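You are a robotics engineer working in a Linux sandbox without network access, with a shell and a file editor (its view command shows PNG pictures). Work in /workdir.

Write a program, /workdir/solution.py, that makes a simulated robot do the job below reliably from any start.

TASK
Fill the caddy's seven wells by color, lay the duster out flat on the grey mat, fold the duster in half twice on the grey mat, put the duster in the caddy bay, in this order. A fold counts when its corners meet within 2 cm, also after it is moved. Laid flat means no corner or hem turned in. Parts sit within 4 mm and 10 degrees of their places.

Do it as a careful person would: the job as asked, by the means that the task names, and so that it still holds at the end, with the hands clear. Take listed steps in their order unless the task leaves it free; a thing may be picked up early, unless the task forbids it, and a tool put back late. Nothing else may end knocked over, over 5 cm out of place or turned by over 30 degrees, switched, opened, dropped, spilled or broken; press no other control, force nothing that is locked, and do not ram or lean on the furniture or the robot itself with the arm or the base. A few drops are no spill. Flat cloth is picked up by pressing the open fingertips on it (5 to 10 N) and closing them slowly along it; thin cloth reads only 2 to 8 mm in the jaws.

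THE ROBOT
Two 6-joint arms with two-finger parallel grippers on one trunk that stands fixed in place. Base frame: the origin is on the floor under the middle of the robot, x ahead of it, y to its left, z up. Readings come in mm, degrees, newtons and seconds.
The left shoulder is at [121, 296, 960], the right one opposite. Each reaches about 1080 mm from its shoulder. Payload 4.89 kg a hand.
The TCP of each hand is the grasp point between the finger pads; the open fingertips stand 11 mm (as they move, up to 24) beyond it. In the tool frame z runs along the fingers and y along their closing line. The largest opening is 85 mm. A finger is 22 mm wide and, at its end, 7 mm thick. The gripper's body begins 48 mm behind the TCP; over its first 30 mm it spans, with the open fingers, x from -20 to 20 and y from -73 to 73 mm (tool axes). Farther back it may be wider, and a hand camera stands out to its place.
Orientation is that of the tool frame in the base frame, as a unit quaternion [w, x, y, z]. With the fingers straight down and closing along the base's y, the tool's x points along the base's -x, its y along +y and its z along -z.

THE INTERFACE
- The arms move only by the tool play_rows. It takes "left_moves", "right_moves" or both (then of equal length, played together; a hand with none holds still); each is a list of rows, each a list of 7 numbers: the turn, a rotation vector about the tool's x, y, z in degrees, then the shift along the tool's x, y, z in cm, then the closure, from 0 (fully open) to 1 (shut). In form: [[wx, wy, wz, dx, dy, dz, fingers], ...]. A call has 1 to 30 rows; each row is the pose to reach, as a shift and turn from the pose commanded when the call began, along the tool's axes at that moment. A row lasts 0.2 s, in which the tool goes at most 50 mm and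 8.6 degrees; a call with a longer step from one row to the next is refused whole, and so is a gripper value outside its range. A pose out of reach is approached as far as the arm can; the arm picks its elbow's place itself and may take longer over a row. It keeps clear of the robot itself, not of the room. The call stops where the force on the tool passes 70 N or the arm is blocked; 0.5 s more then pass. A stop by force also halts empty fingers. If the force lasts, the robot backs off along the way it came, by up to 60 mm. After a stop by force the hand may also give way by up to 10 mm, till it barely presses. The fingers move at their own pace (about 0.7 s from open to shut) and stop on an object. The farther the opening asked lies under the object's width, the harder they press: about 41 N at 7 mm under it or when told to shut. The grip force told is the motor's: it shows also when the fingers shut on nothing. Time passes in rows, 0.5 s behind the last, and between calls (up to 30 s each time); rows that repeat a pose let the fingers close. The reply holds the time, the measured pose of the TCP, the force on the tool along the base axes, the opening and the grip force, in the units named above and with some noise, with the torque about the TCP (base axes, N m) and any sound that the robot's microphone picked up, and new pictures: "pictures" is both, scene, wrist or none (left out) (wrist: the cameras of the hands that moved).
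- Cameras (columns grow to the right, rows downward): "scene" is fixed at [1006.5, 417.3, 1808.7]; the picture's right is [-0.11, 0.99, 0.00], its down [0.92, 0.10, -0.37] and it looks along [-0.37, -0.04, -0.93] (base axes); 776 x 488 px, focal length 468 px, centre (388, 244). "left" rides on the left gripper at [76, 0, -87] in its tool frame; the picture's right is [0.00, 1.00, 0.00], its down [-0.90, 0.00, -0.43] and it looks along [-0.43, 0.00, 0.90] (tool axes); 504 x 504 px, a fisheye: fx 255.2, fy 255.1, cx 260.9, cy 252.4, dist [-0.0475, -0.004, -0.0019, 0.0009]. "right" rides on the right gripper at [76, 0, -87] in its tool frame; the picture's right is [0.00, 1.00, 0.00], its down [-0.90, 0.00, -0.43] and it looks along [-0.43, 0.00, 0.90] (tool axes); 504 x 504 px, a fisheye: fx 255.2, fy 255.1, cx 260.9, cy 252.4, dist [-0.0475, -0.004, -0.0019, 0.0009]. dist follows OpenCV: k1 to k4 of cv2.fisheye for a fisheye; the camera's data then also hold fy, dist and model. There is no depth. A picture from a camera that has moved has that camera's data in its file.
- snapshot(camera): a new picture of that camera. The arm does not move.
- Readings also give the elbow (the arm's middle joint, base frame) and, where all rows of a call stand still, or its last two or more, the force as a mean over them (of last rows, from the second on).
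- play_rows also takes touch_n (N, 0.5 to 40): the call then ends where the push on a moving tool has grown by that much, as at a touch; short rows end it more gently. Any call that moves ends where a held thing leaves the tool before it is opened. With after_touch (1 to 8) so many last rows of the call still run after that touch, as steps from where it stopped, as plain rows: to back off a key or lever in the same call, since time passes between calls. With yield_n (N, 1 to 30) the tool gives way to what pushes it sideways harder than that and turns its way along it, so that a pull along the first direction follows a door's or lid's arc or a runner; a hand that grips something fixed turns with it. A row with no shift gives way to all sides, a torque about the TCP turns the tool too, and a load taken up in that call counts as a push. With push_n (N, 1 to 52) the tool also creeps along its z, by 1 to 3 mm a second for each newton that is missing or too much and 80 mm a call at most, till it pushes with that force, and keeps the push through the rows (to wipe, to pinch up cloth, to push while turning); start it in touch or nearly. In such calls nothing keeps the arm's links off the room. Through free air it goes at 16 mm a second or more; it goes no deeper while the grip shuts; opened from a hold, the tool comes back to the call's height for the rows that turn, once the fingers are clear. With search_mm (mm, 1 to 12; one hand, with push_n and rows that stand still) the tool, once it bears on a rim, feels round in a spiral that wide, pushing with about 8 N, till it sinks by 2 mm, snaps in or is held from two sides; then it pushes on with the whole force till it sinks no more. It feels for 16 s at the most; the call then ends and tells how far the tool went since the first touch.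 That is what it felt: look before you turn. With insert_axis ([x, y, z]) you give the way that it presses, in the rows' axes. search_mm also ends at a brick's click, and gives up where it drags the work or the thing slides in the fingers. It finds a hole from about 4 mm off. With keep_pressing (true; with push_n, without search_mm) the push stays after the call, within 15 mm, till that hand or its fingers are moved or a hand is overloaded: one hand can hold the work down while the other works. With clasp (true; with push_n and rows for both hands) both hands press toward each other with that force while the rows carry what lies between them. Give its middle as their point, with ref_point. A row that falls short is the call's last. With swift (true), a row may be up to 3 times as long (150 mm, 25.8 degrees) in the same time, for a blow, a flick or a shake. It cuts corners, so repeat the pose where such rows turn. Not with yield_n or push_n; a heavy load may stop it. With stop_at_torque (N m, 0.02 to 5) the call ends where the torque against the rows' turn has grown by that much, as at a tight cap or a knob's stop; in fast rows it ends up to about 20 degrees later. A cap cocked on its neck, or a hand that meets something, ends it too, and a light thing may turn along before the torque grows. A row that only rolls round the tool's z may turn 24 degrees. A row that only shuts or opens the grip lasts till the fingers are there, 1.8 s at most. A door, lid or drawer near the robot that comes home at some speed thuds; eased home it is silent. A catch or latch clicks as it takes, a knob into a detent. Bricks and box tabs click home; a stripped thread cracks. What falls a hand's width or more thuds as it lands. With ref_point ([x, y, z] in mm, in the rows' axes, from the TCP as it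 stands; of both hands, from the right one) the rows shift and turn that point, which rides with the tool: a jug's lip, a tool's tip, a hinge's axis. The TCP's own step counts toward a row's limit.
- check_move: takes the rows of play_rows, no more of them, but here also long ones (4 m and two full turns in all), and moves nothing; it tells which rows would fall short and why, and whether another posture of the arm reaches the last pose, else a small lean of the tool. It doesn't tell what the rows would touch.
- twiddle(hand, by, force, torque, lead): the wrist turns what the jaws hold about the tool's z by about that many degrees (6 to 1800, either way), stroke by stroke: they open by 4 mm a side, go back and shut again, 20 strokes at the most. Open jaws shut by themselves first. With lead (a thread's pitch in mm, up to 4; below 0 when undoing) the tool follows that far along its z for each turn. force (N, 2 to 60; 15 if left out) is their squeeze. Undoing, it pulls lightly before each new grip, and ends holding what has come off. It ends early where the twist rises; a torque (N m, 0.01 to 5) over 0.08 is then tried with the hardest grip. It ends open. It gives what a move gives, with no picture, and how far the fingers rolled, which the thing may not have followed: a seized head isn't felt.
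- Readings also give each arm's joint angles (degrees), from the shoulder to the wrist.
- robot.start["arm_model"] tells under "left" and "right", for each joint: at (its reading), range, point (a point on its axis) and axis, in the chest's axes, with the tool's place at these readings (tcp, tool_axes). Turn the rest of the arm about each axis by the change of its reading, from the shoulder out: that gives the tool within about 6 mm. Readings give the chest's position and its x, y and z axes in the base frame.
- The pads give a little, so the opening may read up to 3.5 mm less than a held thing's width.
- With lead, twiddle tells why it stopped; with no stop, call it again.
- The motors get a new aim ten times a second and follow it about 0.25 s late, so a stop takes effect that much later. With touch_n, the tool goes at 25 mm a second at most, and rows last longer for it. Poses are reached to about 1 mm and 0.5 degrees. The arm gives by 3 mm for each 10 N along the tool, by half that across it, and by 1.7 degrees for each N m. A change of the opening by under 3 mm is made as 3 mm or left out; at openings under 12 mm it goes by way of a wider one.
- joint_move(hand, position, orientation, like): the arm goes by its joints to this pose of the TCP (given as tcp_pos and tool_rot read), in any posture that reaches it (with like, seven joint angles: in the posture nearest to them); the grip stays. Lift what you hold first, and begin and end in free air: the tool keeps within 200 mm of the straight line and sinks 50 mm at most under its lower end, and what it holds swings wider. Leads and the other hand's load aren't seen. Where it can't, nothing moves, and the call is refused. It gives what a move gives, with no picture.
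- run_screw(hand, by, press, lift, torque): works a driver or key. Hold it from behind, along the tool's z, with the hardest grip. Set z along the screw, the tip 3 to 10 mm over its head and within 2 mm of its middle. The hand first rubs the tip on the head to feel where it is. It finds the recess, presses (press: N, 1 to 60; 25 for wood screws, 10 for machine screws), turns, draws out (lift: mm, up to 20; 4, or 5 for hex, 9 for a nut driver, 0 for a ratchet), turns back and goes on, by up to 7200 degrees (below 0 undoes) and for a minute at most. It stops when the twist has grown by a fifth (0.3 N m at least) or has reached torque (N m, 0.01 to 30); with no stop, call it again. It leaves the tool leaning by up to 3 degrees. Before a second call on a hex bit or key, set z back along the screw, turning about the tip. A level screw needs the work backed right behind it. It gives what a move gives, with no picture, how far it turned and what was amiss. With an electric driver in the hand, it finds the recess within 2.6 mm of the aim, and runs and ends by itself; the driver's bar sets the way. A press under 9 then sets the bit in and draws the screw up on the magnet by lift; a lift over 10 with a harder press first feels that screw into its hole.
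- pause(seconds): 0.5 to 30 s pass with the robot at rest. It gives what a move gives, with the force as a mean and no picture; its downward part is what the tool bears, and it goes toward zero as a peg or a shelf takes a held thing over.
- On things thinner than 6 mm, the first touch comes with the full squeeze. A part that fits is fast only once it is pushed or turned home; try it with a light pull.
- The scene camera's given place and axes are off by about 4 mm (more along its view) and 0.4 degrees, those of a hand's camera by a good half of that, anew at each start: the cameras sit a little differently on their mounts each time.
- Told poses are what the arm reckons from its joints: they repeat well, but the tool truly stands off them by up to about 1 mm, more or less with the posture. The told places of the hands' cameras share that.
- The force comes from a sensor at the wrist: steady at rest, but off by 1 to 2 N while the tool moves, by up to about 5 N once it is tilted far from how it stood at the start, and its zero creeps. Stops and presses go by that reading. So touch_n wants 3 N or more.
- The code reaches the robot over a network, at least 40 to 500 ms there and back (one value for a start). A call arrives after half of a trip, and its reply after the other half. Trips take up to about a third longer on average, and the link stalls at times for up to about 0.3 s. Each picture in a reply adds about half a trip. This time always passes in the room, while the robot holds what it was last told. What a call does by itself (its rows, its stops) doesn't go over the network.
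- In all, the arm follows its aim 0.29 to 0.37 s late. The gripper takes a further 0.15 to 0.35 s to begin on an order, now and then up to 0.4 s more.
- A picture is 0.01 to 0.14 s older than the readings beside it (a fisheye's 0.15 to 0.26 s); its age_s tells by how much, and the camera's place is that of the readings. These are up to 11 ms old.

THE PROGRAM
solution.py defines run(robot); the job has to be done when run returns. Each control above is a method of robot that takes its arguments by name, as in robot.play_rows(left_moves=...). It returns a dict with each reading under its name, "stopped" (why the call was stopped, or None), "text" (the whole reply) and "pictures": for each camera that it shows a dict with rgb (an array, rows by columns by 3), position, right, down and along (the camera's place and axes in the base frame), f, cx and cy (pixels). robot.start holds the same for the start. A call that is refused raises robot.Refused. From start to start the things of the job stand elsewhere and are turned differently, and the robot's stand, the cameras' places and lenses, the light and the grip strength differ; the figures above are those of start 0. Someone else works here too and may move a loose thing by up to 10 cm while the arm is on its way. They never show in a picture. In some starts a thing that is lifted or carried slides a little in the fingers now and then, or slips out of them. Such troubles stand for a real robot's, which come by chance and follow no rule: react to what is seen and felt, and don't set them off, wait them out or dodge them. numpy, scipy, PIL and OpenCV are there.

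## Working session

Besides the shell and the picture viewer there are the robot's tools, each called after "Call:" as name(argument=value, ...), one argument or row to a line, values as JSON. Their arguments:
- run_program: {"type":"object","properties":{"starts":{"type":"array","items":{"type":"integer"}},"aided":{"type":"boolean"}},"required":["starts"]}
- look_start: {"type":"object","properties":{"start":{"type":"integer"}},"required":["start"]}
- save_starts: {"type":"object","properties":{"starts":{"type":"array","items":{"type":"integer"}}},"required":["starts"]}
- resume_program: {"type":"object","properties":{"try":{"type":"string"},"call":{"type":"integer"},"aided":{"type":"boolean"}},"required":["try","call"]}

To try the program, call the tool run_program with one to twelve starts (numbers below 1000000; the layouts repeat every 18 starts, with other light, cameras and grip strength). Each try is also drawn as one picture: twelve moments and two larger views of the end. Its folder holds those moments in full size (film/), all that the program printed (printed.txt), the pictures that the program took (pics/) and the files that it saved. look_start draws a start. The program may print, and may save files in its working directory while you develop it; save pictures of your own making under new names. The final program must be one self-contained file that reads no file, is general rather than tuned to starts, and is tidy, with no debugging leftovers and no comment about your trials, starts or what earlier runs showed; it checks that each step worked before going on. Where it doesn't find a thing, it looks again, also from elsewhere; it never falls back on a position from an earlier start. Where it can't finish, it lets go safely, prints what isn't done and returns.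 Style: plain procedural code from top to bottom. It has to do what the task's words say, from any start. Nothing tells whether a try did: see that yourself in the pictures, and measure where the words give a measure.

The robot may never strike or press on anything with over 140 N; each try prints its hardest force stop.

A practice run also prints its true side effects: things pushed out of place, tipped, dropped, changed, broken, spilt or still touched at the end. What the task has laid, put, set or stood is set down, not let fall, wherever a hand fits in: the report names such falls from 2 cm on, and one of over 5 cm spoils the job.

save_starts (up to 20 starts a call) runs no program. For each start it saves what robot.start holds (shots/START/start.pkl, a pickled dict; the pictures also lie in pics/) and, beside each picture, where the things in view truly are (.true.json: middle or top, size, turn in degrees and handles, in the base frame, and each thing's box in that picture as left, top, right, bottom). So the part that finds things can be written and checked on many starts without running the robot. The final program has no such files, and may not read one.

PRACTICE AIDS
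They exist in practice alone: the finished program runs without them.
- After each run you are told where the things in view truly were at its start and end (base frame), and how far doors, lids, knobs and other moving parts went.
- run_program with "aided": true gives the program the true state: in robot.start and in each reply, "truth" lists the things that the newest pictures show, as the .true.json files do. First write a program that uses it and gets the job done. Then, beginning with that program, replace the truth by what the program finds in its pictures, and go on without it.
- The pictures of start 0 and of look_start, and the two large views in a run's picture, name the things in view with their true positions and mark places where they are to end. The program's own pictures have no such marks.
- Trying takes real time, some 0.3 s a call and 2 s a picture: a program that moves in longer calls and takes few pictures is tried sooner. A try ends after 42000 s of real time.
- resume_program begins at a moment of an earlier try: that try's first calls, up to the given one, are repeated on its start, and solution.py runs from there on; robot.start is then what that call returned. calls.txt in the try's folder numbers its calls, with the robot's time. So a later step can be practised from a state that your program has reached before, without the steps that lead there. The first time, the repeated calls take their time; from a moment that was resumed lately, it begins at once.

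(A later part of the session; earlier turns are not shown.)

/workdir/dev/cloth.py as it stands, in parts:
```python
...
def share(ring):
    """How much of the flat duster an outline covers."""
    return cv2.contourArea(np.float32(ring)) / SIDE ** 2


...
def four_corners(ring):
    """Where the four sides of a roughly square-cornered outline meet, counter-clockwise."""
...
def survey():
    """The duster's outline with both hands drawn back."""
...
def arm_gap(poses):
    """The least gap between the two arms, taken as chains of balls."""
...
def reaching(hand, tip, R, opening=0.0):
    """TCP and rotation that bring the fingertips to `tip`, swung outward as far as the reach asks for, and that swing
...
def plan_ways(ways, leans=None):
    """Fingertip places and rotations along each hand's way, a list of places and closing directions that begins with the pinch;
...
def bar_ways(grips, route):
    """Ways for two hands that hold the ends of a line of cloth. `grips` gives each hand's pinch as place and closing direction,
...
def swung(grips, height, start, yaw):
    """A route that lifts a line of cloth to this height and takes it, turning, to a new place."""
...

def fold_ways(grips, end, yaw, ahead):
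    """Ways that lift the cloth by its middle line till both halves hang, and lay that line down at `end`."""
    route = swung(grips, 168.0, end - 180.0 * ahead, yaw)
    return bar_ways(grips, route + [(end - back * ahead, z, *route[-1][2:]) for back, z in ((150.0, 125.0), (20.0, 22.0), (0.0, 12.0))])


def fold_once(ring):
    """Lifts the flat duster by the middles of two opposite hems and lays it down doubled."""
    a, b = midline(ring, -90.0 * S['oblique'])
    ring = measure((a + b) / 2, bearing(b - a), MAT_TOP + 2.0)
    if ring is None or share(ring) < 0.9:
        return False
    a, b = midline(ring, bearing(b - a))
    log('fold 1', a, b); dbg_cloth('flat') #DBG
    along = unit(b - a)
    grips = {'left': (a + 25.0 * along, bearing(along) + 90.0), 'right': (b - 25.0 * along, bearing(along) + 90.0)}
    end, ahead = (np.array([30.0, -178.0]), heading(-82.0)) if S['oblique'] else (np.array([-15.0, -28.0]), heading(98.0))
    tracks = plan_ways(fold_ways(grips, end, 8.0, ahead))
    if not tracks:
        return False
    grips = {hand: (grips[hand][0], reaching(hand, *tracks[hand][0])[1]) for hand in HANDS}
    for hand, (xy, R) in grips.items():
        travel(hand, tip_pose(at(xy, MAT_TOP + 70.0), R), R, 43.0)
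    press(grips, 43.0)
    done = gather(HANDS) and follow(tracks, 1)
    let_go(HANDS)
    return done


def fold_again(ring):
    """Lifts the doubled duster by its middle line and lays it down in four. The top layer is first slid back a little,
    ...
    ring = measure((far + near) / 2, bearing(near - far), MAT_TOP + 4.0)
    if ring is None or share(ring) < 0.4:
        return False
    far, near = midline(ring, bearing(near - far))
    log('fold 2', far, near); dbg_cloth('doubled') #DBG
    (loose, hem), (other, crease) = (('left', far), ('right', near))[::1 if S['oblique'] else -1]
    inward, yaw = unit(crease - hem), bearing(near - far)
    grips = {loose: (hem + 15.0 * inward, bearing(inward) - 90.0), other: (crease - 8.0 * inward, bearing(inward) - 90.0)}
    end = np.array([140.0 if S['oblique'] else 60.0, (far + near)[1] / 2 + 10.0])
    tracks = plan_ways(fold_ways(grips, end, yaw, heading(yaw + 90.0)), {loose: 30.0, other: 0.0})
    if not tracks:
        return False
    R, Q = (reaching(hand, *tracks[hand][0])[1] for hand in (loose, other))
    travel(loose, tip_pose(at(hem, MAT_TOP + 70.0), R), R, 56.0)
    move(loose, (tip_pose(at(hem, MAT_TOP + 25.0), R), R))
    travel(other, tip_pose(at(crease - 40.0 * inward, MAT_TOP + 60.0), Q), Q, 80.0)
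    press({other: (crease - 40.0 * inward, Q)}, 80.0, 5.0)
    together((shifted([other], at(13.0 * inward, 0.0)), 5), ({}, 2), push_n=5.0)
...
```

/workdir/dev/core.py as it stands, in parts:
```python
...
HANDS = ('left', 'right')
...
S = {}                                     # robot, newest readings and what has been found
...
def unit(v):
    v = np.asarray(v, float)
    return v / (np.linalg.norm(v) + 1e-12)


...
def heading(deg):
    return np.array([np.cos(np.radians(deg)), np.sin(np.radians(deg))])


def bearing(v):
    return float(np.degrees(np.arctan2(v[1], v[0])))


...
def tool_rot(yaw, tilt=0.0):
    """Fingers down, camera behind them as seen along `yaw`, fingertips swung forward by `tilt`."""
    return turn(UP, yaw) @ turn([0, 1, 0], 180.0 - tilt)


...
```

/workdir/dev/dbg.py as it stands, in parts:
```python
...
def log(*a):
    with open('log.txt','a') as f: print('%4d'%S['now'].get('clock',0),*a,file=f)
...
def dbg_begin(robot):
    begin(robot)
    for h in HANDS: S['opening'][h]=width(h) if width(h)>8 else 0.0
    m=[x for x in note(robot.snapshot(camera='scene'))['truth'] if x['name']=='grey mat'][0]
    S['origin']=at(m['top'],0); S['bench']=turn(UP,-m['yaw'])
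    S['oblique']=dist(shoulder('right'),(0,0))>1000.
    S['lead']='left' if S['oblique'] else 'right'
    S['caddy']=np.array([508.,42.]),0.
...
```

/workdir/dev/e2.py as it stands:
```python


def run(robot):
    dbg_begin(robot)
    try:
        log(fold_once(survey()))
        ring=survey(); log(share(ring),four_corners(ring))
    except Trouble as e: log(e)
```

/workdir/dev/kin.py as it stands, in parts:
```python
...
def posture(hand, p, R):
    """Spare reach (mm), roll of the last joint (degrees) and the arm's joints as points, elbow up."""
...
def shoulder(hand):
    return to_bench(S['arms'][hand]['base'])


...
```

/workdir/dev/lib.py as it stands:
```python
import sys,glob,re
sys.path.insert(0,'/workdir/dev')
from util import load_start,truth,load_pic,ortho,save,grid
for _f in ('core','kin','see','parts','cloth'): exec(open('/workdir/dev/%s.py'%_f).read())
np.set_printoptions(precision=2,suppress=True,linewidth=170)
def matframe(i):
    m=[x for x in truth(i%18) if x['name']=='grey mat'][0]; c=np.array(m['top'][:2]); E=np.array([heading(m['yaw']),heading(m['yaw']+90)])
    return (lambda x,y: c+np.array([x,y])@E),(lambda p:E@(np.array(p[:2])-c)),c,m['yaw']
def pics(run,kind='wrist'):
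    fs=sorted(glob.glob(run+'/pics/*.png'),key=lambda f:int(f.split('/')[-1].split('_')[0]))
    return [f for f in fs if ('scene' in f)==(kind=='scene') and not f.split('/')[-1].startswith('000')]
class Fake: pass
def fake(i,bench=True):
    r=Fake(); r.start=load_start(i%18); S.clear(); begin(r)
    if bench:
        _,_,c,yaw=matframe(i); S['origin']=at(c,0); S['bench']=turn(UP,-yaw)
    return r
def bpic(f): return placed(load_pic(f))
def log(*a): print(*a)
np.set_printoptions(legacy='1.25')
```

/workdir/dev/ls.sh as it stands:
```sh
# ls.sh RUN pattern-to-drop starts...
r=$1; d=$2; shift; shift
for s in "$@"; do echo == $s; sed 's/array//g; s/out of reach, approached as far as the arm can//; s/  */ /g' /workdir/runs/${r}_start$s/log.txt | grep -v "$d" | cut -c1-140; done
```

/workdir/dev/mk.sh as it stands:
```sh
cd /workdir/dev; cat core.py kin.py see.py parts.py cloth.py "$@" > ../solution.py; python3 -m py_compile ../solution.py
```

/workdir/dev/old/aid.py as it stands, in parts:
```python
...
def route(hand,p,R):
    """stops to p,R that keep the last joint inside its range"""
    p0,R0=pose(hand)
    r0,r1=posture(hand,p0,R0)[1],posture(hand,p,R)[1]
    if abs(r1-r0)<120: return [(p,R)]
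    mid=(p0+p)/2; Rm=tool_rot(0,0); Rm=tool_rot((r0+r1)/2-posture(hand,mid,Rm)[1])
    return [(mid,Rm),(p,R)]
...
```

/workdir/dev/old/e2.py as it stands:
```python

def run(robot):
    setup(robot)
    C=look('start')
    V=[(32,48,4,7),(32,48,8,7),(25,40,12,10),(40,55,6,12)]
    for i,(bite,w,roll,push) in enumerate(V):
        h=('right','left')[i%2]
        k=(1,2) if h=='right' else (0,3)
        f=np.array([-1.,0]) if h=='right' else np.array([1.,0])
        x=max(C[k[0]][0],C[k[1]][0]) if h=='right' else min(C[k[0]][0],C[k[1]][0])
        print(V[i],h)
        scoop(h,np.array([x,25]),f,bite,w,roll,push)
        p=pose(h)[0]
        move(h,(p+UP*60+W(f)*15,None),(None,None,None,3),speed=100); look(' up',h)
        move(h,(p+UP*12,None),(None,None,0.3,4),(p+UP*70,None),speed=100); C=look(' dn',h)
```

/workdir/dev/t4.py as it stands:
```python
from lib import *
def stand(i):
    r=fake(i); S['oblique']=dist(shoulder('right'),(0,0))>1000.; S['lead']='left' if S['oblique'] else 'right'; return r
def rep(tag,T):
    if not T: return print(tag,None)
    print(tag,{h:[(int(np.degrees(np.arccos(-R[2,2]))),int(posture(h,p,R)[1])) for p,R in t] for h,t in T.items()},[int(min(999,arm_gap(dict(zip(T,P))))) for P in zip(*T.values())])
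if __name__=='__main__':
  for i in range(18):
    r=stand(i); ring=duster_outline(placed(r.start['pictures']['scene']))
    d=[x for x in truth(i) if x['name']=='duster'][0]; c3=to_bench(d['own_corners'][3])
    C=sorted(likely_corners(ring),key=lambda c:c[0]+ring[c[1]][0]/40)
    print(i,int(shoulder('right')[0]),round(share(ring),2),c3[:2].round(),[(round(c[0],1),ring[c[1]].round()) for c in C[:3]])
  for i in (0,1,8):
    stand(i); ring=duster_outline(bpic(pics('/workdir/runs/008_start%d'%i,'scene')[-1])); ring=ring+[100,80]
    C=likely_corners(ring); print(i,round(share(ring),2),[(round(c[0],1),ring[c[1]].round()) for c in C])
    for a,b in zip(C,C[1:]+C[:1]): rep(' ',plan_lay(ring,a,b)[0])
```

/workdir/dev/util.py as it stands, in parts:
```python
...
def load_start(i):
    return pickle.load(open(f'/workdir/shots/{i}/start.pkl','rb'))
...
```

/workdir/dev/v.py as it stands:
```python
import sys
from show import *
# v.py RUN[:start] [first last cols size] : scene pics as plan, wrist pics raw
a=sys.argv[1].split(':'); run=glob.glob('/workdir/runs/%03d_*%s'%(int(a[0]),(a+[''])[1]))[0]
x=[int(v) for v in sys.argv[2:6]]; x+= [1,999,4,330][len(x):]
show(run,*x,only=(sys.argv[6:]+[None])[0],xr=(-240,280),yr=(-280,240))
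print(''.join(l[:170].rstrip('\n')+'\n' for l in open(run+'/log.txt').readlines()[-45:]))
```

View /workdir/my/a.png

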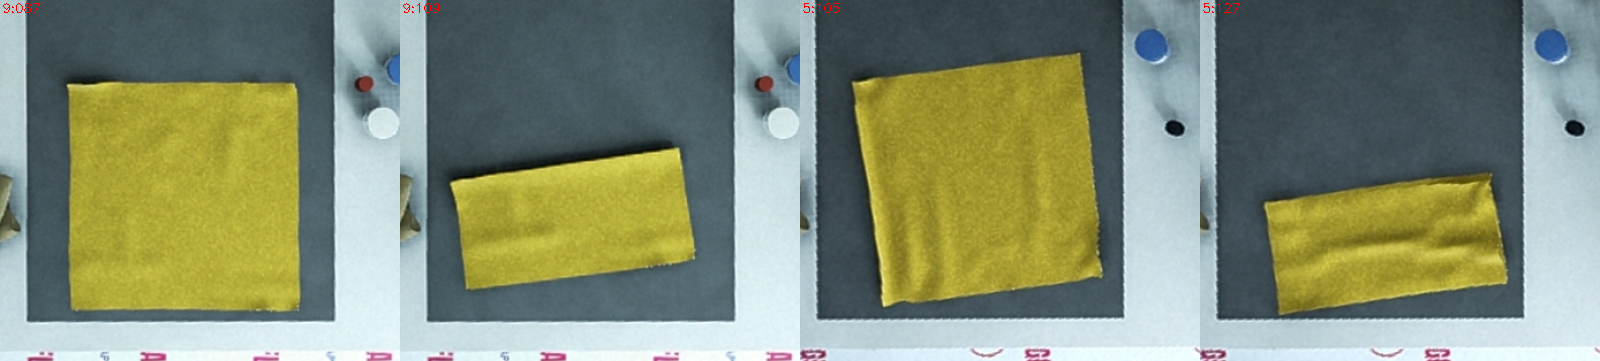

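```bash
cd /workdir/dev; python3 - <<'E'
s=open('cloth.py').read()
s=s.replace("""    route = swung(grips, 168.0, end - 180.0 * ahead, yaw)
    return bar_ways(grips, route + [(end - back * ahead, z, *route[-1][2:]) for back, z in ((150.0, 125.0), (20.0, 22.0), (0.0, 12.0))])""",
"""    route = swung(grips, 168.0, end - 250.0 * ahead, yaw)
    return bar_ways(grips, route + [(end - back * ahead, z, *route[-1][2:]) for back, z in ((235.0, 142.0), (165.0, 118.0), (20.0, 22.0), (0.0, 12.0))])""")
s=s.replace("(np.array([-15.0, -28.0]), heading(98.0))","(np.array([-20.0, 5.0]), heading(98.0))")
s=s.replace("np.array([30.0, -178.0])","np.array([22.0, -178.0])")
open('cloth.py','w').write(s)
E
sh mk.sh dbg.py e2.py
```

```text
(no output)
```

Call:
resume_program(
  try="066_start9",
  call=61,
  aided=true,
)

```text
start 9: the program ran to its end; ended at 221 s after 19 calls; force stops 0; side effects: none; picture: runs/069_start9/film.png
truly, at the start (base frame, mm): paint pot middle [837.0, -380.0, 746.0], turned 84.0 degrees; paint pot middle [1025.0, -562.0, 746.0], turned 155.0 degrees; paint pot middle [904.0, -407.0, 746.0], turned 91.0 degrees; wax stick middle [984.0, -450.0, 745.0], turned -4.0 degrees; wax stick middle [886.0, -360.0, 745.0], turned -100.0 degrees; wax stick middle [1026.0, -389.0, 745.0], turned -118.0 degrees; wax stick middle [878.0, -458.0, 745.0], turned -95.0 degrees; duster middle [693.0, -421.0, 735.0], its own corners [[646.0, -349.0, 721.0], [598.0, -427.0, 720.0], [822.0, -448.0, 721.0], [801.0, -345.0, 722.0]], 34% lying open; grey mat top [798.0, -125.0, 722.0], turned -90.0 degrees; caddy bay top [686.0, -633.0, 726.0], turned -90.0 degrees; touch-up caddy middle [748.0, -633.0, 738.0], turned -90.0 degrees; work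 shorts middle [768.0, 230.0, 746.0], its own corners (two of the hem, then the upper outer ends) [[845.0, 202.0, 721.0], [668.0, 194.0, 721.0], [779.0, 234.0, 741.0], [789.0, 205.0, 748.0]], the middle of its top edge [840.0, 189.0, 744.0], 21% lying open
truly, at the end (base frame, mm): paint pot middle [837.0, -380.0, 746.0], turned 84.0 degrees; paint pot middle [1025.0, -562.0, 746.0], turned 155.0 degrees; paint pot middle [904.0, -407.0, 746.0], turned 91.0 degrees; wax stick middle [984.0, -450.0, 745.0], turned -4.0 degrees; wax stick middle [886.0, -360.0, 745.0], turned -100.0 degrees; wax stick middle [1026.0, -389.0, 745.0], turned -118.0 degrees; wax stick middle [878.0, -458.0, 745.0], turned -95.0 degrees; duster middle [742.0, -112.0, 724.0], its own corners [[652.0, 26.0, 723.0], [697.0, -265.0, 723.0], [697.0, -266.0, 736.0], [653.0, 20.0, 729.0]], 51% lying open; grey mat top [798.0, -125.0, 722.0], turned -90.0 degrees; caddy bay top [686.0, -633.0, 726.0], turned -90.0 degrees
```

```bash
cd /workdir; sh dev/ls.sh 069 zzz 9; tail -3 runs/069_start9/calls.txt
```

```text
== 9
 169 TRUE survey (-144,89,13) (146,89,10) (151,-203,6) (-140,-203,5) top 13.0 open 0.99 pairs 291 all 415 w 60.0 59.6
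 179 fold 1 [-140.72 -54.57] [154.51 -59.36]
 179 TRUE flat (-144,89,13) (146,89,10) (151,-203,6) (-140,-203,5) top 13.0 open 0.99 pairs 291 all 415 w 60.0 0.0
 198 gathered [(7.3, 2.0), (7.7, 2.0)] 
 212 True
 220 TRUE survey (-151,-146,1) (140,-101,1) (141,-101,14) (-145,-145,7) top 14.0 open 0.51 pairs 13 all 295 w 29.6 30.0
 220 0.504640347379835 [[-147.32 -146.18]
 [ 150.23 -104.86]
 [ 127.09 43.44]
 [-169.04 1.41]]
78 216.8 s play_rows
79 220.5 s play_rows
80 220.8 s snapshot
```

```bash
cd /workdir/dev; tail -1 ../runs/068_start5/calls.txt; cat > e4.py <<'E'


def run(robot):
    dbg_begin(robot)
    try:
        log(fold_again(survey()))
        ring=survey(); log(share(ring),four_corners(ring).round().tolist())
    except Trouble as e: log(e)
E
sh mk.sh dbg.py e4.py
```

```text
96 290.3 s snapshot
```

Call:
resume_program(
  try="069_start9",
  call=80,
  aided=true,
)

```text
start 9: the program ran to its end; ended at 237 s after 7 calls; force stops 0; side effects: none; picture: runs/070_start9/film.png
truly, at the start (base frame, mm): paint pot middle [837.0, -380.0, 746.0], turned 84.0 degrees; paint pot middle [1025.0, -562.0, 746.0], turned 155.0 degrees; paint pot middle [904.0, -407.0, 746.0], turned 91.0 degrees; wax stick middle [984.0, -450.0, 745.0], turned -4.0 degrees; wax stick middle [886.0, -360.0, 745.0], turned -100.0 degrees; wax stick middle [1026.0, -389.0, 745.0], turned -118.0 degrees; wax stick middle [878.0, -458.0, 745.0], turned -95.0 degrees; duster middle [693.0, -421.0, 735.0], its own corners [[646.0, -349.0, 721.0], [598.0, -427.0, 720.0], [822.0, -448.0, 721.0], [801.0, -345.0, 722.0]], 34% lying open; grey mat top [798.0, -125.0, 722.0], turned -90.0 degrees; caddy bay top [686.0, -633.0, 726.0], turned -90.0 degrees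; touch-up caddy middle [748.0, -633.0, 738.0], turned -90.0 degrees; work shorts middle [768.0, 230.0, 746.0], its own corners (two of the hem, then the upper outer ends) [[845.0, 202.0, 721.0], [668.0, 194.0, 721.0], [779.0, 234.0, 741.0], [789.0, 205.0, 748.0]], the middle of its top edge [840.0, 189.0, 744.0], 21% lying open
truly, at the end (base frame, mm): paint pot middle [837.0, -380.0, 746.0], turned 84.0 degrees; paint pot middle [1025.0, -562.0, 746.0], turned 155.0 degrees; paint pot middle [904.0, -407.0, 746.0], turned 91.0 degrees; wax stick middle [984.0, -450.0, 745.0], turned -4.0 degrees; wax stick middle [886.0, -360.0, 745.0], turned -100.0 degrees; wax stick middle [1026.0, -389.0, 745.0], turned -118.0 degrees; wax stick middle [878.0, -458.0, 745.0], turned -95.0 degrees; duster middle [742.0, -112.0, 724.0], its own corners [[652.0, 26.0, 723.0], [697.0, -265.0, 723.0], [697.0, -266.0, 736.0], [653.0, 20.0, 729.0]], 51% lying open; grey mat top [798.0, -125.0, 722.0], turned -90.0 degrees; caddy bay top [686.0, -633.0, 726.0], turned -90.0 degrees
```

Call:
resume_program(
  try="068_start5",
  call=96,
  aided=true,
)

```text
start 5: the program ran to its end; ended at 303 s after 7 calls; force stops 0; side effects: none; picture: runs/071_start5/film.png
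truly, at the start (base frame, mm): paint pot middle [936.0, 420.0, 746.0], turned 73.0 degrees; paint pot middle [863.0, 346.0, 746.0], turned -86.0 degrees; paint pot middle [847.0, 468.0, 746.0], turned -79.0 degrees; wax stick middle [1041.0, 483.0, 745.0], turned 9.0 degrees; wax stick middle [928.0, 497.0, 745.0], turned 20.0 degrees; wax stick middle [898.0, 585.0, 745.0], turned -138.0 degrees; wax stick middle [793.0, 375.0, 745.0], turned -44.0 degrees; duster middle [707.0, 240.0, 736.0], its own corners [[630.0, 251.0, 721.0], [630.0, 160.0, 721.0], [795.0, 315.0, 721.0], [693.0, 367.0, 722.0]], 36% lying open; grey mat top [582.0, 547.0, 722.0], turned -45.0 degrees; caddy bay top [862.0, 108.0, 726.0], turned -45.0 degrees; work shorts middle [310.0, 776.0, 746.0], its own corners (two of the hem, then the upper outer ends) [[384.0, 811.0, 721.0], [265.0, 680.0, 721.0], [314.0, 787.0, 741.0], [342.0, 773.0, 748.0]], the middle of its top edge [389.0, 799.0, 744.0], 21% lying open; touch-up caddy middle [906.0, 152.0, 738.0], turned -45.0 degrees
truly, at the end (base frame, mm): paint pot middle [936.0, 420.0, 746.0], turned 73.0 degrees; paint pot middle [863.0, 346.0, 746.0], turned -86.0 degrees; paint pot middle [847.0, 468.0, 746.0], turned -79.0 degrees; wax stick middle [1041.0, 483.0, 745.0], turned 9.0 degrees; wax stick middle [928.0, 497.0, 745.0], turned 20.0 degrees; wax stick middle [898.0, 585.0, 745.0], turned -138.0 degrees; wax stick middle [793.0, 375.0, 745.0], turned -44.0 degrees; duster middle [514.0, 449.0, 724.0], its own corners [[666.0, 407.0, 734.0], [673.0, 413.0, 723.0], [437.0, 593.0, 727.0], [440.0, 594.0, 728.0]], 51% lying open; grey mat top [582.0, 547.0, 722.0], turned -45.0 degrees; caddy bay top [862.0, 108.0, 726.0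], turned -45.0 degrees; folded work shorts middle [71.0, 1007.0, 744.0], turned -44.0 degrees; folded work shorts middle [63.0, 1006.0, 728.0], turned -46.0 degrees; work shorts middle [310.0, 776.0, 746.0], its own corners (two of the hem, then the upper outer ends) [[384.0, 811.0, 721.0], [265.0, 680.0, 721.0], [314.0, 787.0, 741.0], [342.0, 773.0, 748.0]], the middle of its top edge [389.0, 799.0, 744.0], 21% lying open
```

```bash
cd /workdir; sh dev/ls.sh 070 zzz 9; sh dev/ls.sh 071 zzz 5
```

```text
== 9
 220 TRUE survey (-151,-146,1) (140,-101,1) (141,-101,14) (-145,-145,7) top 14.0 open 0.51 pairs 13 all 295 w 29.6 30.0
 236 fold 2 [-24.73 25.42] [ -3.58 -123.5 ]
 236 TRUE doubled (-151,-146,1) (140,-101,1) (141,-101,14) (-145,-145,7) top 14.0 open 0.51 pairs 13 all 295 w 29.6 0.0
 236 False
 236 TRUE survey (-151,-146,1) (140,-101,1) (141,-101,14) (-145,-145,7) top 14.0 open 0.51 pairs 13 all 295 w 29.6 0.0
 236 0.5047743539189887 [[-147.0, -146.0], [150.0, -105.0], [127.0, 44.0], [-169.0, 1.0]]
== 5
 290 TRUE survey (158,-40,12) (159,-30,1) (-135,-70,5) (-134,-67,6) top 14.0 open 0.51 pairs 14 all 296 w 29.6 29.6
 302 fold 2 [ 10.11 -45.85] [ 31.12 -192.01]
 302 TRUE doubled (158,-40,12) (159,-30,1) (-135,-70,5) (-134,-67,6) top 14.0 open 0.51 pairs 14 all 296 w 0.0 29.6
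 302 False
 302 TRUE survey (158,-40,12) (159,-30,1) (-135,-70,5) (-134,-67,6) top 14.0 open 0.51 pairs 14 all 296 w 0.0 29.6
 302 0.49573294427508363 [[-126.0, -209.0], [171.0, -167.0], [146.0, -21.0], [-148.0, -63.0]]
```

```bash
cd /workdir/dev; cat > t8.py <<'E'
from t4 import *
def test(i,far,near,endx,lean=30.):
    stand(i); far=np.array(far,float); near=np.array(near,float)
    (loose, hem), (other, crease) = (('left', far), ('right', near))[::1 if S['oblique'] else -1]
    inward, yaw = unit(crease - hem), bearing(near - far)
    grips = {loose: (hem + 15.0 * inward, bearing(inward) - 90.0), other: (crease - 8.0 * inward, bearing(inward) - 90.0)}
    end = np.array([endx, (far + near)[1] / 2 + 10.0])
    ways=fold_ways(grips, end, yaw, heading(yaw + 90.0)); leans={loose:lean,other:0.}
    print(i,shoulder('right')[:2].round(), bool(plan_ways(ways,leans)))
    P={}
    for h in HANDS:
        for side in (90,-90):
            if side<0 and leans[h]: continue
            ps=[reaching(h,tip,tool_rot(c+side,leans[h])) for tip,c in ways[h]]; P[h,side]=ps
            print(' ',h,side,[(s,int(posture(h,p,R)[1])) for p,R,s in ps])
    for a in P:
        for b in P:
            if a[0]=='left' and b[0]=='right': print(' gap',a[1],b[1],[int(arm_gap({'left':x[:2],'right':y[:2]})) for x,y in zip(P[a],P[b])])
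if __name__=='__main__':
    test(5,(10,-46),(31,-192),140)
    for i in (9,1,3): test(i,(-25,25),(-4,-123),60)
E
python3 t8.py
```

```text
5 [  315. -1053.] False
  left 90 [(0, -160), (0, -160), (0, -163), (0, -165), (inf, -168), (57, 165), (inf, -170), (0, -164), (0, -152), (0, -151)]
  right 90 [(inf, 178), (inf, 178), (inf, 176), (inf, 174), (inf, 172), (inf, 170), (inf, 171), (inf, 175), (inf, -175), (inf, -173)]
  right -90 [(3, -1), (3, -1), (6, -3), (9, -5), (9, -7), (12, -9), (9, -8), (6, -4), (0, 4), (0, 6)]
 gap 90 90 [34, 34, 34, 34, 34, -14, 27, 34, 34, 34]
 gap 90 -90 [77, 77, 74, 51, 29, 23, 16, 66, 76, 76]
9 [ 295. -738.] False
  left 90 [(3, 34), (3, 34), (0, 31), (0, 29), (0, 26), (0, 24), (0, 25), (0, 29), (9, 36), (21, 40)]
  left -90 [(3, -145), (3, -145), (0, -148), (0, -150), (0, -153), (0, -155), (0, -154), (0, -150), (9, -143), (21, -139)]
  right 90 [(0, -6), (0, -6), (0, -10), (0, -14), (0, -17), (0, -21), (0, -20), (0, -14), (0, -1), (0, 0)]
 gap 90 90 [29, 31, 36, 36, 36, 36, 36, 36, 22, -8]
 gap -90 90 [64, 69, 74, 71, 68, 65, 66, 71, 63, -1]
1 [ 445. -738.] True
  left 90 [(0, 25), (0, 25), (0, 22), (0, 19), (0, 16), (0, 13), (0, 14), (0, 19), (0, 28), (0, 29)]
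  left -90 [(0, -154), (0, -154), (0, -157), (0, -160), (0, -163), (51, -165), (0, -165), (0, -160), (0, -151), (0, -150)]
  right 90 [(0, -18), (0, -18), (0, -21), (0, -24), (0, -27), (0, -30), (0, -29), (0, -24), (0, -14), (0, -12)]
 gap 90 90 [36, 36, 36, 36, 36, 36, 36, 36, 36, 36]
 gap -90 90 [66, 66, 63, 61, 58, -19, 57, 61, 70, 71]
3 [ 445. -738.] True
  left 90 [(0, 25), (0, 25), (0, 22), (0, 19), (0, 16), (0, 13), (0, 14), (0, 19), (0, 28), (0, 29)]
  left -90 [(0, -154), (0, -154), (0, -157), (0, -160), (0, -163), (51, -165), (0, -165), (0, -160), (0, -151), (0, -150)]
  right 90 [(0, -18), (0, -18), (0, -21), (0, -24), (0, -27), (0, -30), (0, -29), (0, -24), (0, -14), (0, -12)]
 gap 90 90 [36, 36, 36, 36, 36, 36, 36, 36, 36, 36]
 gap -90 90 [66, 66, 63, 61, 59, -19, 57, 61, 70, 71]
```

```bash
cd /workdir/dev; python3 - <<'E'
s=open('t8.py').read()
s=s.replace("def test(i,far,near,endx,lean=30.):","def test(i,far,near,end,lay,lean=30.):").replace("end = np.array([endx, (far + near)[1] / 2 + 10.0])","end=np.array(end,float); yaw=lay")
s=s[:s.index("if __name__")]+"""if __name__=='__main__':
    print(load_start(5)['arm_model']['left']['range'])
    test(5,(10,-46),(31,-192),(150,-90),-72)
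    test(5,(10,-46),(31,-192),(150,-60),-66)
    for i in (9,1,6,7): test(i,(-25,25),(-4,-123),(60,-100),-85)
"""
open('t8.py','w').write(s)
E
python3 t8.py
```

```text
[[-170.0, 170.0], [-95.0, 112.0], [0.0, 0.0], [2.0, 164.0], [-66.0, 273.0], [-170.0, 170.0], [-175.0, 175.0]]
5 [  315. -1053.] True
  left 90 [(0, -160), (0, -160), (0, -161), (0, -161), (0, -163), (0, -164), (0, -163), (0, -156), (0, -145), (0, -143)]
  right 90 [(inf, 178), (inf, 178), (inf, 179), (inf, -179), (inf, -179), (inf, -178), (inf, -177), (inf, -173), (0, -163), (3, -162)]
  right -90 [(3, -1), (3, -1), (6, 0), (6, 0), (6, 1), (6, 1), (3, 2), (3, 7), (0, 16), (3, 17)]
 gap 90 90 [34, 34, 34, 34, 34, 32, 34, 34, 34, 41]
 gap 90 -90 [77, 77, 78, 63, 44, 24, 36, 77, 76, 77]
5 [  315. -1053.] True
  left 90 [(0, -160), (0, -160), (0, -159), (0, -159), (0, -159), (0, -160), (0, -158), (0, -152), (0, -141), (0, -140)]
  right 90 [(inf, 178), (inf, 178), (inf, -178), (inf, -176), (inf, -173), (inf, -171), (inf, -170), (3, -165), (6, -157), (9, -155)]
  right -90 [(3, -1), (3, -1), (6, 1), (6, 3), (6, 6), (6, 8), (6, 9), (3, 14), (6, 22), (9, 24)]
 gap 90 90 [34, 34, 34, 34, 34, 34, 34, 41, 46, 53]
 gap 90 -90 [77, 77, 78, 70, 55, 39, 49, 77, 78, 79]
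9 [ 295. -738.] True
  left 90 [(3, 34), (3, 34), (0, 31), (0, 28), (0, 25), (0, 22), (0, 23), (0, 27), (0, 36), (6, 38)]
  left -90 [(3, -145), (3, -145), (0, -148), (0, -151), (0, -154), (0, -157), (0, -156), (0, -152), (0, -143), (6, -141)]
  right 90 [(0, -6), (0, -6), (0, -12), (0, -17), (0, -22), (0, -27), (0, -26), (0, -20), (0, -6), (0, -4)]
 gap 90 90 [29, 31, 36, 36, 36, 36, 36, 36, 36, 22]
 gap -90 90 [64, 69, 73, 70, 67, 63, 64, 69, 78, 56]
1 [ 445. -738.] True
  left 90 [(0, 25), (0, 25), (0, 21), (0, 18), (0, 14), (0, 10), (0, 11), (0, 17), (0, 27), (0, 28)]
  left -90 [(0, -154), (0, -154), (0, -158), (0, -161), (0, -165), (inf, -169), (inf, -168), (0, -162), (0, -152), (0, -151)]
  right 90 [(0, -18), (0, -18), (0, -23), (0, -27), (0, -32), (0, -36), (0, -35), (0, -31), (0, -20), (0, -18)]
 gap 90 90 [36, 36, 36, 36, 36, 36, 36, 36, 36, 36]
 gap -90 90 [66, 66, 63, 60, 57, 55, 56, 59, 68, 70]
6 [ 395. -738.] True
  left 90 [(0, 28), (0, 28), (0, 25), (0, 21), (0, 18), (0, 14), (0, 15), (0, 20), (0, 30), (0, 31)]
  left -90 [(0, -151), (0, -151), (0, -154), (0, -158), (0, -161), (0, -165), (0, -164), (0, -159), (0, -149), (0, -148)]
  right 90 [(0, -14), (0, -14), (0, -19), (0, -24), (0, -29), (0, -33), (0, -32), (0, -27), (0, -16), (0, -14)]
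 gap 90 90 [36, 36, 36, 36, 36, 36, 36, 36, 36, 36]
 gap -90 90 [70, 70, 66, 63, 60, 57, 58, 62, 72, 73]
7 [ 395. -738.] True
  left 90 [(0, 28), (0, 28), (0, 25), (0, 21), (0, 18), (0, 14), (0, 15), (0, 20), (0, 30), (0, 31)]
  left -90 [(0, -151), (0, -151), (0, -154), (0, -158), (0, -161), (0, -165), (0, -164), (0, -159), (0, -149), (0, -148)]
  right 90 [(0, -14), (0, -14), (0, -19), (0, -24), (0, -29), (0, -33), (0, -32), (0, -27), (0, -16), (0, -14)]
 gap 90 90 [36, 36, 36, 36, 36, 36, 36, 36, 36, 36]
 gap -90 90 [70, 70, 66, 63, 60, 57, 58, 62, 72, 73]
```

```bash
cd /workdir/dev; python3 - <<'E'
s=open('cloth.py').read()
old=s[s.index("def fold_ways("):s.index("def fold_once(")]
new='''def plan_fold(grips, end, yaw, ahead, leans=None):
    """Tracks that lift the cloth by its middle line till both halves hang, trail them along `ahead`, and lay that line down
    along `yaw` at about `end`."""
    for aside, askew in sorted(itertools.product((0.0, -15.0, 15.0), (0.0, 5.0, -5.0, 10.0, -10.0)), key=lambda o: abs(o[0]) / 3 + abs(o[1])):
        onward, goal = heading(ahead + askew), end + aside * heading(yaw)
        route = swung(grips, 168.0, goal - 250.0 * onward, yaw + askew)
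        route += [(goal - back * onward, z, *route[-1][2:]) for back, z in ((235.0, 142.0), (165.0, 118.0), (20.0, 22.0), (0.0, 12.0))]
        tracks = plan_ways(bar_ways(grips, route), leans)
        if tracks:
            log('  plan', aside, askew) #DBG
            return tracks
    return None


'''
s=s.replace(old,new)
s=s.replace("""    end, ahead = (np.array([22.0, -178.0]), heading(-82.0)) if S['oblique'] else (np.array([-20.0, 5.0]), heading(98.0))
    tracks = plan_ways(fold_ways(grips, end, 8.0, ahead))""","""    end, ahead = (np.array([22.0, -178.0]), -82.0) if S['oblique'] else (np.array([-20.0, 0.0]), 98.0)
    tracks = plan_fold(grips, end, 8.0, ahead)""")
s=s.replace("""    inward, yaw = unit(crease - hem), bearing(near - far)
""","""    inward = unit(crease - hem)
""")
s=s.replace("""    end = np.array([140.0 if S['oblique'] else 60.0, (far + near)[1] / 2 + 10.0])
    tracks = plan_ways(fold_ways(grips, end, yaw, heading(yaw + 90.0)), {loose: 30.0, other: 0.0})""","""    end, ahead = (np.array([150.0, -80.0]), 18.0) if S['oblique'] else (np.array([75.0, -100.0]), 4.0)
    tracks = plan_fold(grips, end, ahead - 90.0, ahead, {loose: 30.0, other: 0.0})""")
open('cloth.py','w').write(s)
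E
sh mk.sh dbg.py e4.py
```

```text
(no output)
```

Call:
resume_program(
  try="069_start9",
  call=80,
  aided=true,
)

```text
start 9: the program ran to its end; ended at 315 s after 35 calls; force stops 0; side effects: none; picture: runs/072_start9/film.png
truly, at the start (base frame, mm): paint pot middle [837.0, -380.0, 746.0], turned 84.0 degrees; paint pot middle [1025.0, -562.0, 746.0], turned 155.0 degrees; paint pot middle [904.0, -407.0, 746.0], turned 91.0 degrees; wax stick middle [984.0, -450.0, 745.0], turned -4.0 degrees; wax stick middle [886.0, -360.0, 745.0], turned -100.0 degrees; wax stick middle [1026.0, -389.0, 745.0], turned -118.0 degrees; wax stick middle [878.0, -458.0, 745.0], turned -95.0 degrees; duster middle [693.0, -421.0, 735.0], its own corners [[646.0, -349.0, 721.0], [598.0, -427.0, 720.0], [822.0, -448.0, 721.0], [801.0, -345.0, 722.0]], 34% lying open; grey mat top [798.0, -125.0, 722.0], turned -90.0 degrees; caddy bay top [686.0, -633.0, 726.0], turned -90.0 degrees; touch-up caddy middle [748.0, -633.0, 738.0], turned -90.0 degrees; work shorts middle [768.0, 230.0, 746.0], its own corners (two of the hem, then the upper outer ends) [[845.0, 202.0, 721.0], [668.0, 194.0, 721.0], [779.0, 234.0, 741.0], [789.0, 205.0, 748.0]], the middle of its top edge [840.0, 189.0, 744.0], 21% lying open
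truly, at the end (base frame, mm): paint pot middle [837.0, -380.0, 746.0], turned 84.0 degrees; paint pot middle [1025.0, -562.0, 746.0], turned 155.0 degrees; paint pot middle [904.0, -407.0, 746.0], turned 91.0 degrees; wax stick middle [984.0, -450.0, 745.0], turned -4.0 degrees; wax stick middle [886.0, -360.0, 745.0], turned -100.0 degrees; wax stick middle [1026.0, -389.0, 745.0], turned -118.0 degrees; wax stick middle [878.0, -458.0, 745.0], turned -95.0 degrees; duster middle [685.0, -151.0, 727.0], its own corners [[593.0, -87.0, 723.0], [635.0, -106.0, 725.0], [617.0, -96.0, 723.0], [608.0, -92.0, 728.0]], 27% lying open; grey mat top [798.0, -125.0, 722.0], turned -90.0 degrees; caddy bay top [686.0, -633.0, 726.0], turned -90.0 degrees
```

Call:
resume_program(
  try="068_start5",
  call=96,
  aided=true,
)

```text
start 5: the program ran to its end; ended at 384 s after 34 calls; force stops 0; side effects: none; picture: runs/073_start5/film.png
truly, at the start (base frame, mm): paint pot middle [936.0, 420.0, 746.0], turned 73.0 degrees; paint pot middle [863.0, 346.0, 746.0], turned -86.0 degrees; paint pot middle [847.0, 468.0, 746.0], turned -79.0 degrees; wax stick middle [1041.0, 483.0, 745.0], turned 9.0 degrees; wax stick middle [928.0, 497.0, 745.0], turned 20.0 degrees; wax stick middle [898.0, 585.0, 745.0], turned -138.0 degrees; wax stick middle [793.0, 375.0, 745.0], turned -44.0 degrees; duster middle [707.0, 240.0, 736.0], its own corners [[630.0, 251.0, 721.0], [630.0, 160.0, 721.0], [795.0, 315.0, 721.0], [693.0, 367.0, 722.0]], 36% lying open; grey mat top [582.0, 547.0, 722.0], turned -45.0 degrees; caddy bay top [862.0, 108.0, 726.0], turned -45.0 degrees; work shorts middle [310.0, 776.0, 746.0], its own corners (two of the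 hem, then the upper outer ends) [[384.0, 811.0, 721.0], [265.0, 680.0, 721.0], [314.0, 787.0, 741.0], [342.0, 773.0, 748.0]], the middle of its top edge [389.0, 799.0, 744.0], 21% lying open; touch-up caddy middle [906.0, 152.0, 738.0], turned -45.0 degrees
truly, at the end (base frame, mm): paint pot middle [936.0, 420.0, 746.0], turned 73.0 degrees; paint pot middle [863.0, 346.0, 746.0], turned -86.0 degrees; paint pot middle [847.0, 468.0, 746.0], turned -79.0 degrees; wax stick middle [1041.0, 483.0, 745.0], turned 9.0 degrees; wax stick middle [928.0, 497.0, 745.0], turned 20.0 degrees; wax stick middle [898.0, 585.0, 745.0], turned -138.0 degrees; wax stick middle [793.0, 375.0, 745.0], turned -44.0 degrees; duster middle [550.0, 393.0, 729.0], its own corners [[567.0, 511.0, 723.0], [458.0, 389.0, 723.0], [431.0, 403.0, 723.0], [568.0, 511.0, 728.0]], 34% lying open; grey mat top [582.0, 547.0, 722.0], turned -45.0 degrees; caddy bay top [862.0, 108.0, 726.0], turned -45.0 degrees; folded work shorts middle [71.0, 1007.0, 744.0], turned -44.0 degrees; folded work shorts middle [63.0, 1006.0, 728.0], turned -46.0 degrees; work shorts middle [310.0, 776.0, 746.0], its own corners (two of the hem, then the upper outer ends) [[384.0, 811.0, 721.0], [265.0, 680.0, 721.0], [314.0, 787.0, 741.0], [342.0, 773.0, 748.0]], the middle of its top edge [389.0, 799.0, 744.0], 21% lying open
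```

```bash
cd /workdir; sh dev/ls.sh 072 'doubled' 9; sh dev/ls.sh 073 doubled 5
```

```text
== 9
 220 TRUE survey (-151,-146,1) (140,-101,1) (141,-101,14) (-145,-145,7) top 14.0 open 0.51 pairs 13 all 295 w 29.6 30.0
 236 fold 2 [-24.83 25.29] [ -3.48 -123.65]
 236 plan 0.0 0.0
 253 hem -5.999999999999955
 253 TRUE slid (-151,-146,1) (140,-101,1) (136,-94,13) (-140,-137,8) top 13.0 open 0.52 pairs 15 all 294 w 81.2 55.6
 268 gathered [(9.6, 7.2)] 
 273 crease -5.499999999999962
 273 TRUE N (-111,-167,1) (113,-124,1) (111,-119,14) (-104,-157,7) top 29.0 open 0.46 pairs 14 all 228 w 28.4 2.4
 287 gathered [(8.6, 8.0)] 
 290 TRUE O (-111,-164,1) (113,-123,1) (112,-115,12) (-102,-152,6) top 29.0 open 0.43 pairs 15 all 228 w 6.8 2.4
 297 TRUE down (-33,-206,1) (-19,-164,3) (-29,-181,1) (-30,-190,11) top 38.0 open 0.26 pairs 19 all 44 w 1.6 2.4
 306 True
 314 TRUE survey (-38,-205,1) (-19,-163,3) (-29,-181,1) (-33,-190,6) top 29.0 open 0.27 pairs 20 all 46 w 30.4 30.4
 314 0.2522106520487176 [[107.0, -178.0], [85.0, -34.0], [-66.0, -33.0], [-34.0, -204.0]]
== 5
 290 TRUE survey (158,-40,12) (159,-30,1) (-135,-70,5) (-134,-67,6) top 14.0 open 0.51 pairs 14 all 296 w 29.6 29.6
 302 fold 2 [ 10.06 -45.96] [ 31.13 -192.07]
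 302 plan 0.0 0.0
 314 SHORT ['ch, approached as far as the arm can: row 13 (row 13: joint 3 at its end (1 is at the shoulder); short by 11.0 mm and 0.0 degre
 316 SHORT ['each, approached as far as the arm can: row 2 (row 2: joint 3 at its end (1 is at the shoulder); short by 28.0 mm and 0.0 degre
 321 hem 0.9999999999999957
 321 TRUE slid (158,-40,12) (159,-30,1) (-135,-70,5) (-134,-67,6) top 14.0 open 0.51 pairs 14 all 296 w 56.3 80.0
 336 gathered [(10.9, 6.4)] 
 341 crease -6.499999999999944
 341 TRUE N (121,-9,5) (159,-30,1) (-136,-71,6) (-104,-43,1) top 23.0 open 0.5 pairs 43 all 297 w 2.0 28.4
 354 gathered [(7.5, 6.4)] 
 358 TRUE O (118,-16,5) (158,-37,1) (-133,-76,6) (-105,-52,1) top 23.0 open 0.47 pairs 45 all 294 w 2.0 1.7
 365 TRUE down (14,-37,1) (24,-199,1) (-4,-209,2) (15,-36,7) top 30.0 open 0.32 pairs 29 all 174 w 2.0 1.7
 372 True
 382 TRUE survey (15,-36,1) (24,-199,1) (-5,-209,1) (16,-35,6) top 27.0 open 0.34 pairs 30 all 174 w 29.9 30.4
 382 0.3252257647657487 [[174.0, -139.0], [145.0, -3.0], [24.0, -27.0], [-23.0, -296.0]]
```

```bash
cd /workdir/dev; cat show.py; python3 v.py 72:9 108 999 4 390 | tail -0; ls ../runs/072_start9/pics | tail -12
```

```text
import sys,glob,re
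from util import *
# usage: show.py run matx maty yaw [first last]
def mat_of(run):
    i=int(re.search(r'start(\d+)',run).group(1))%18
    m=[x for x in truth(i) if x['name']=='grey mat'][0]
    return m['top'],m['yaw']
def show(run,a=1,b=999,n=4,size=380,only=None,xr=(-300,400),yr=(-350,350)):
    run=glob.glob(f'/workdir/runs/{int(run):03d}_*')[0] if str(run).isdigit() else run
    c,yaw=mat_of(run); ims=[]
    for f in sorted(glob.glob(run+'/pics/*.png'),key=lambda f:int(f.split('/')[-1].split('_')[0])):
        k=int(f.split('/')[-1].split('_')[0])
        if not a<=k<=b or (only and only not in f): continue
        p=load_pic(f)
        im=ortho(p,c,yaw,xr,yr,724,(xr[1]-xr[0])/size) if 'scene' in f else (p["rgb"][::-1,::-1][130:470,70:410] if p["down"][2]>0.7 else p["rgb"][10:350,90:430])
        im=cv2.resize(im,(size,size),interpolation=cv2.INTER_AREA)
        cv2.putText(im,f.split('/')[-1][:-4],(4,16),0,0.5,(255,0,0),1); ims.append(im)
    save('a.png',grid(ims,n)); print(len(ims))
if __name__=='__main__':
    show(*[int(x) if x.isdigit() else x for x in sys.argv[1:]])
116_right.json
116_right.png
126_right.json
126_right.png
134_left.json
134_left.png
141_right.json
141_right.png
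143_right.json
143_right.png
151_scene.json
151_scene.pngException ignored on flushing sys.stdout:
BrokenPipeError: [Errno 32] Broken pipe
```

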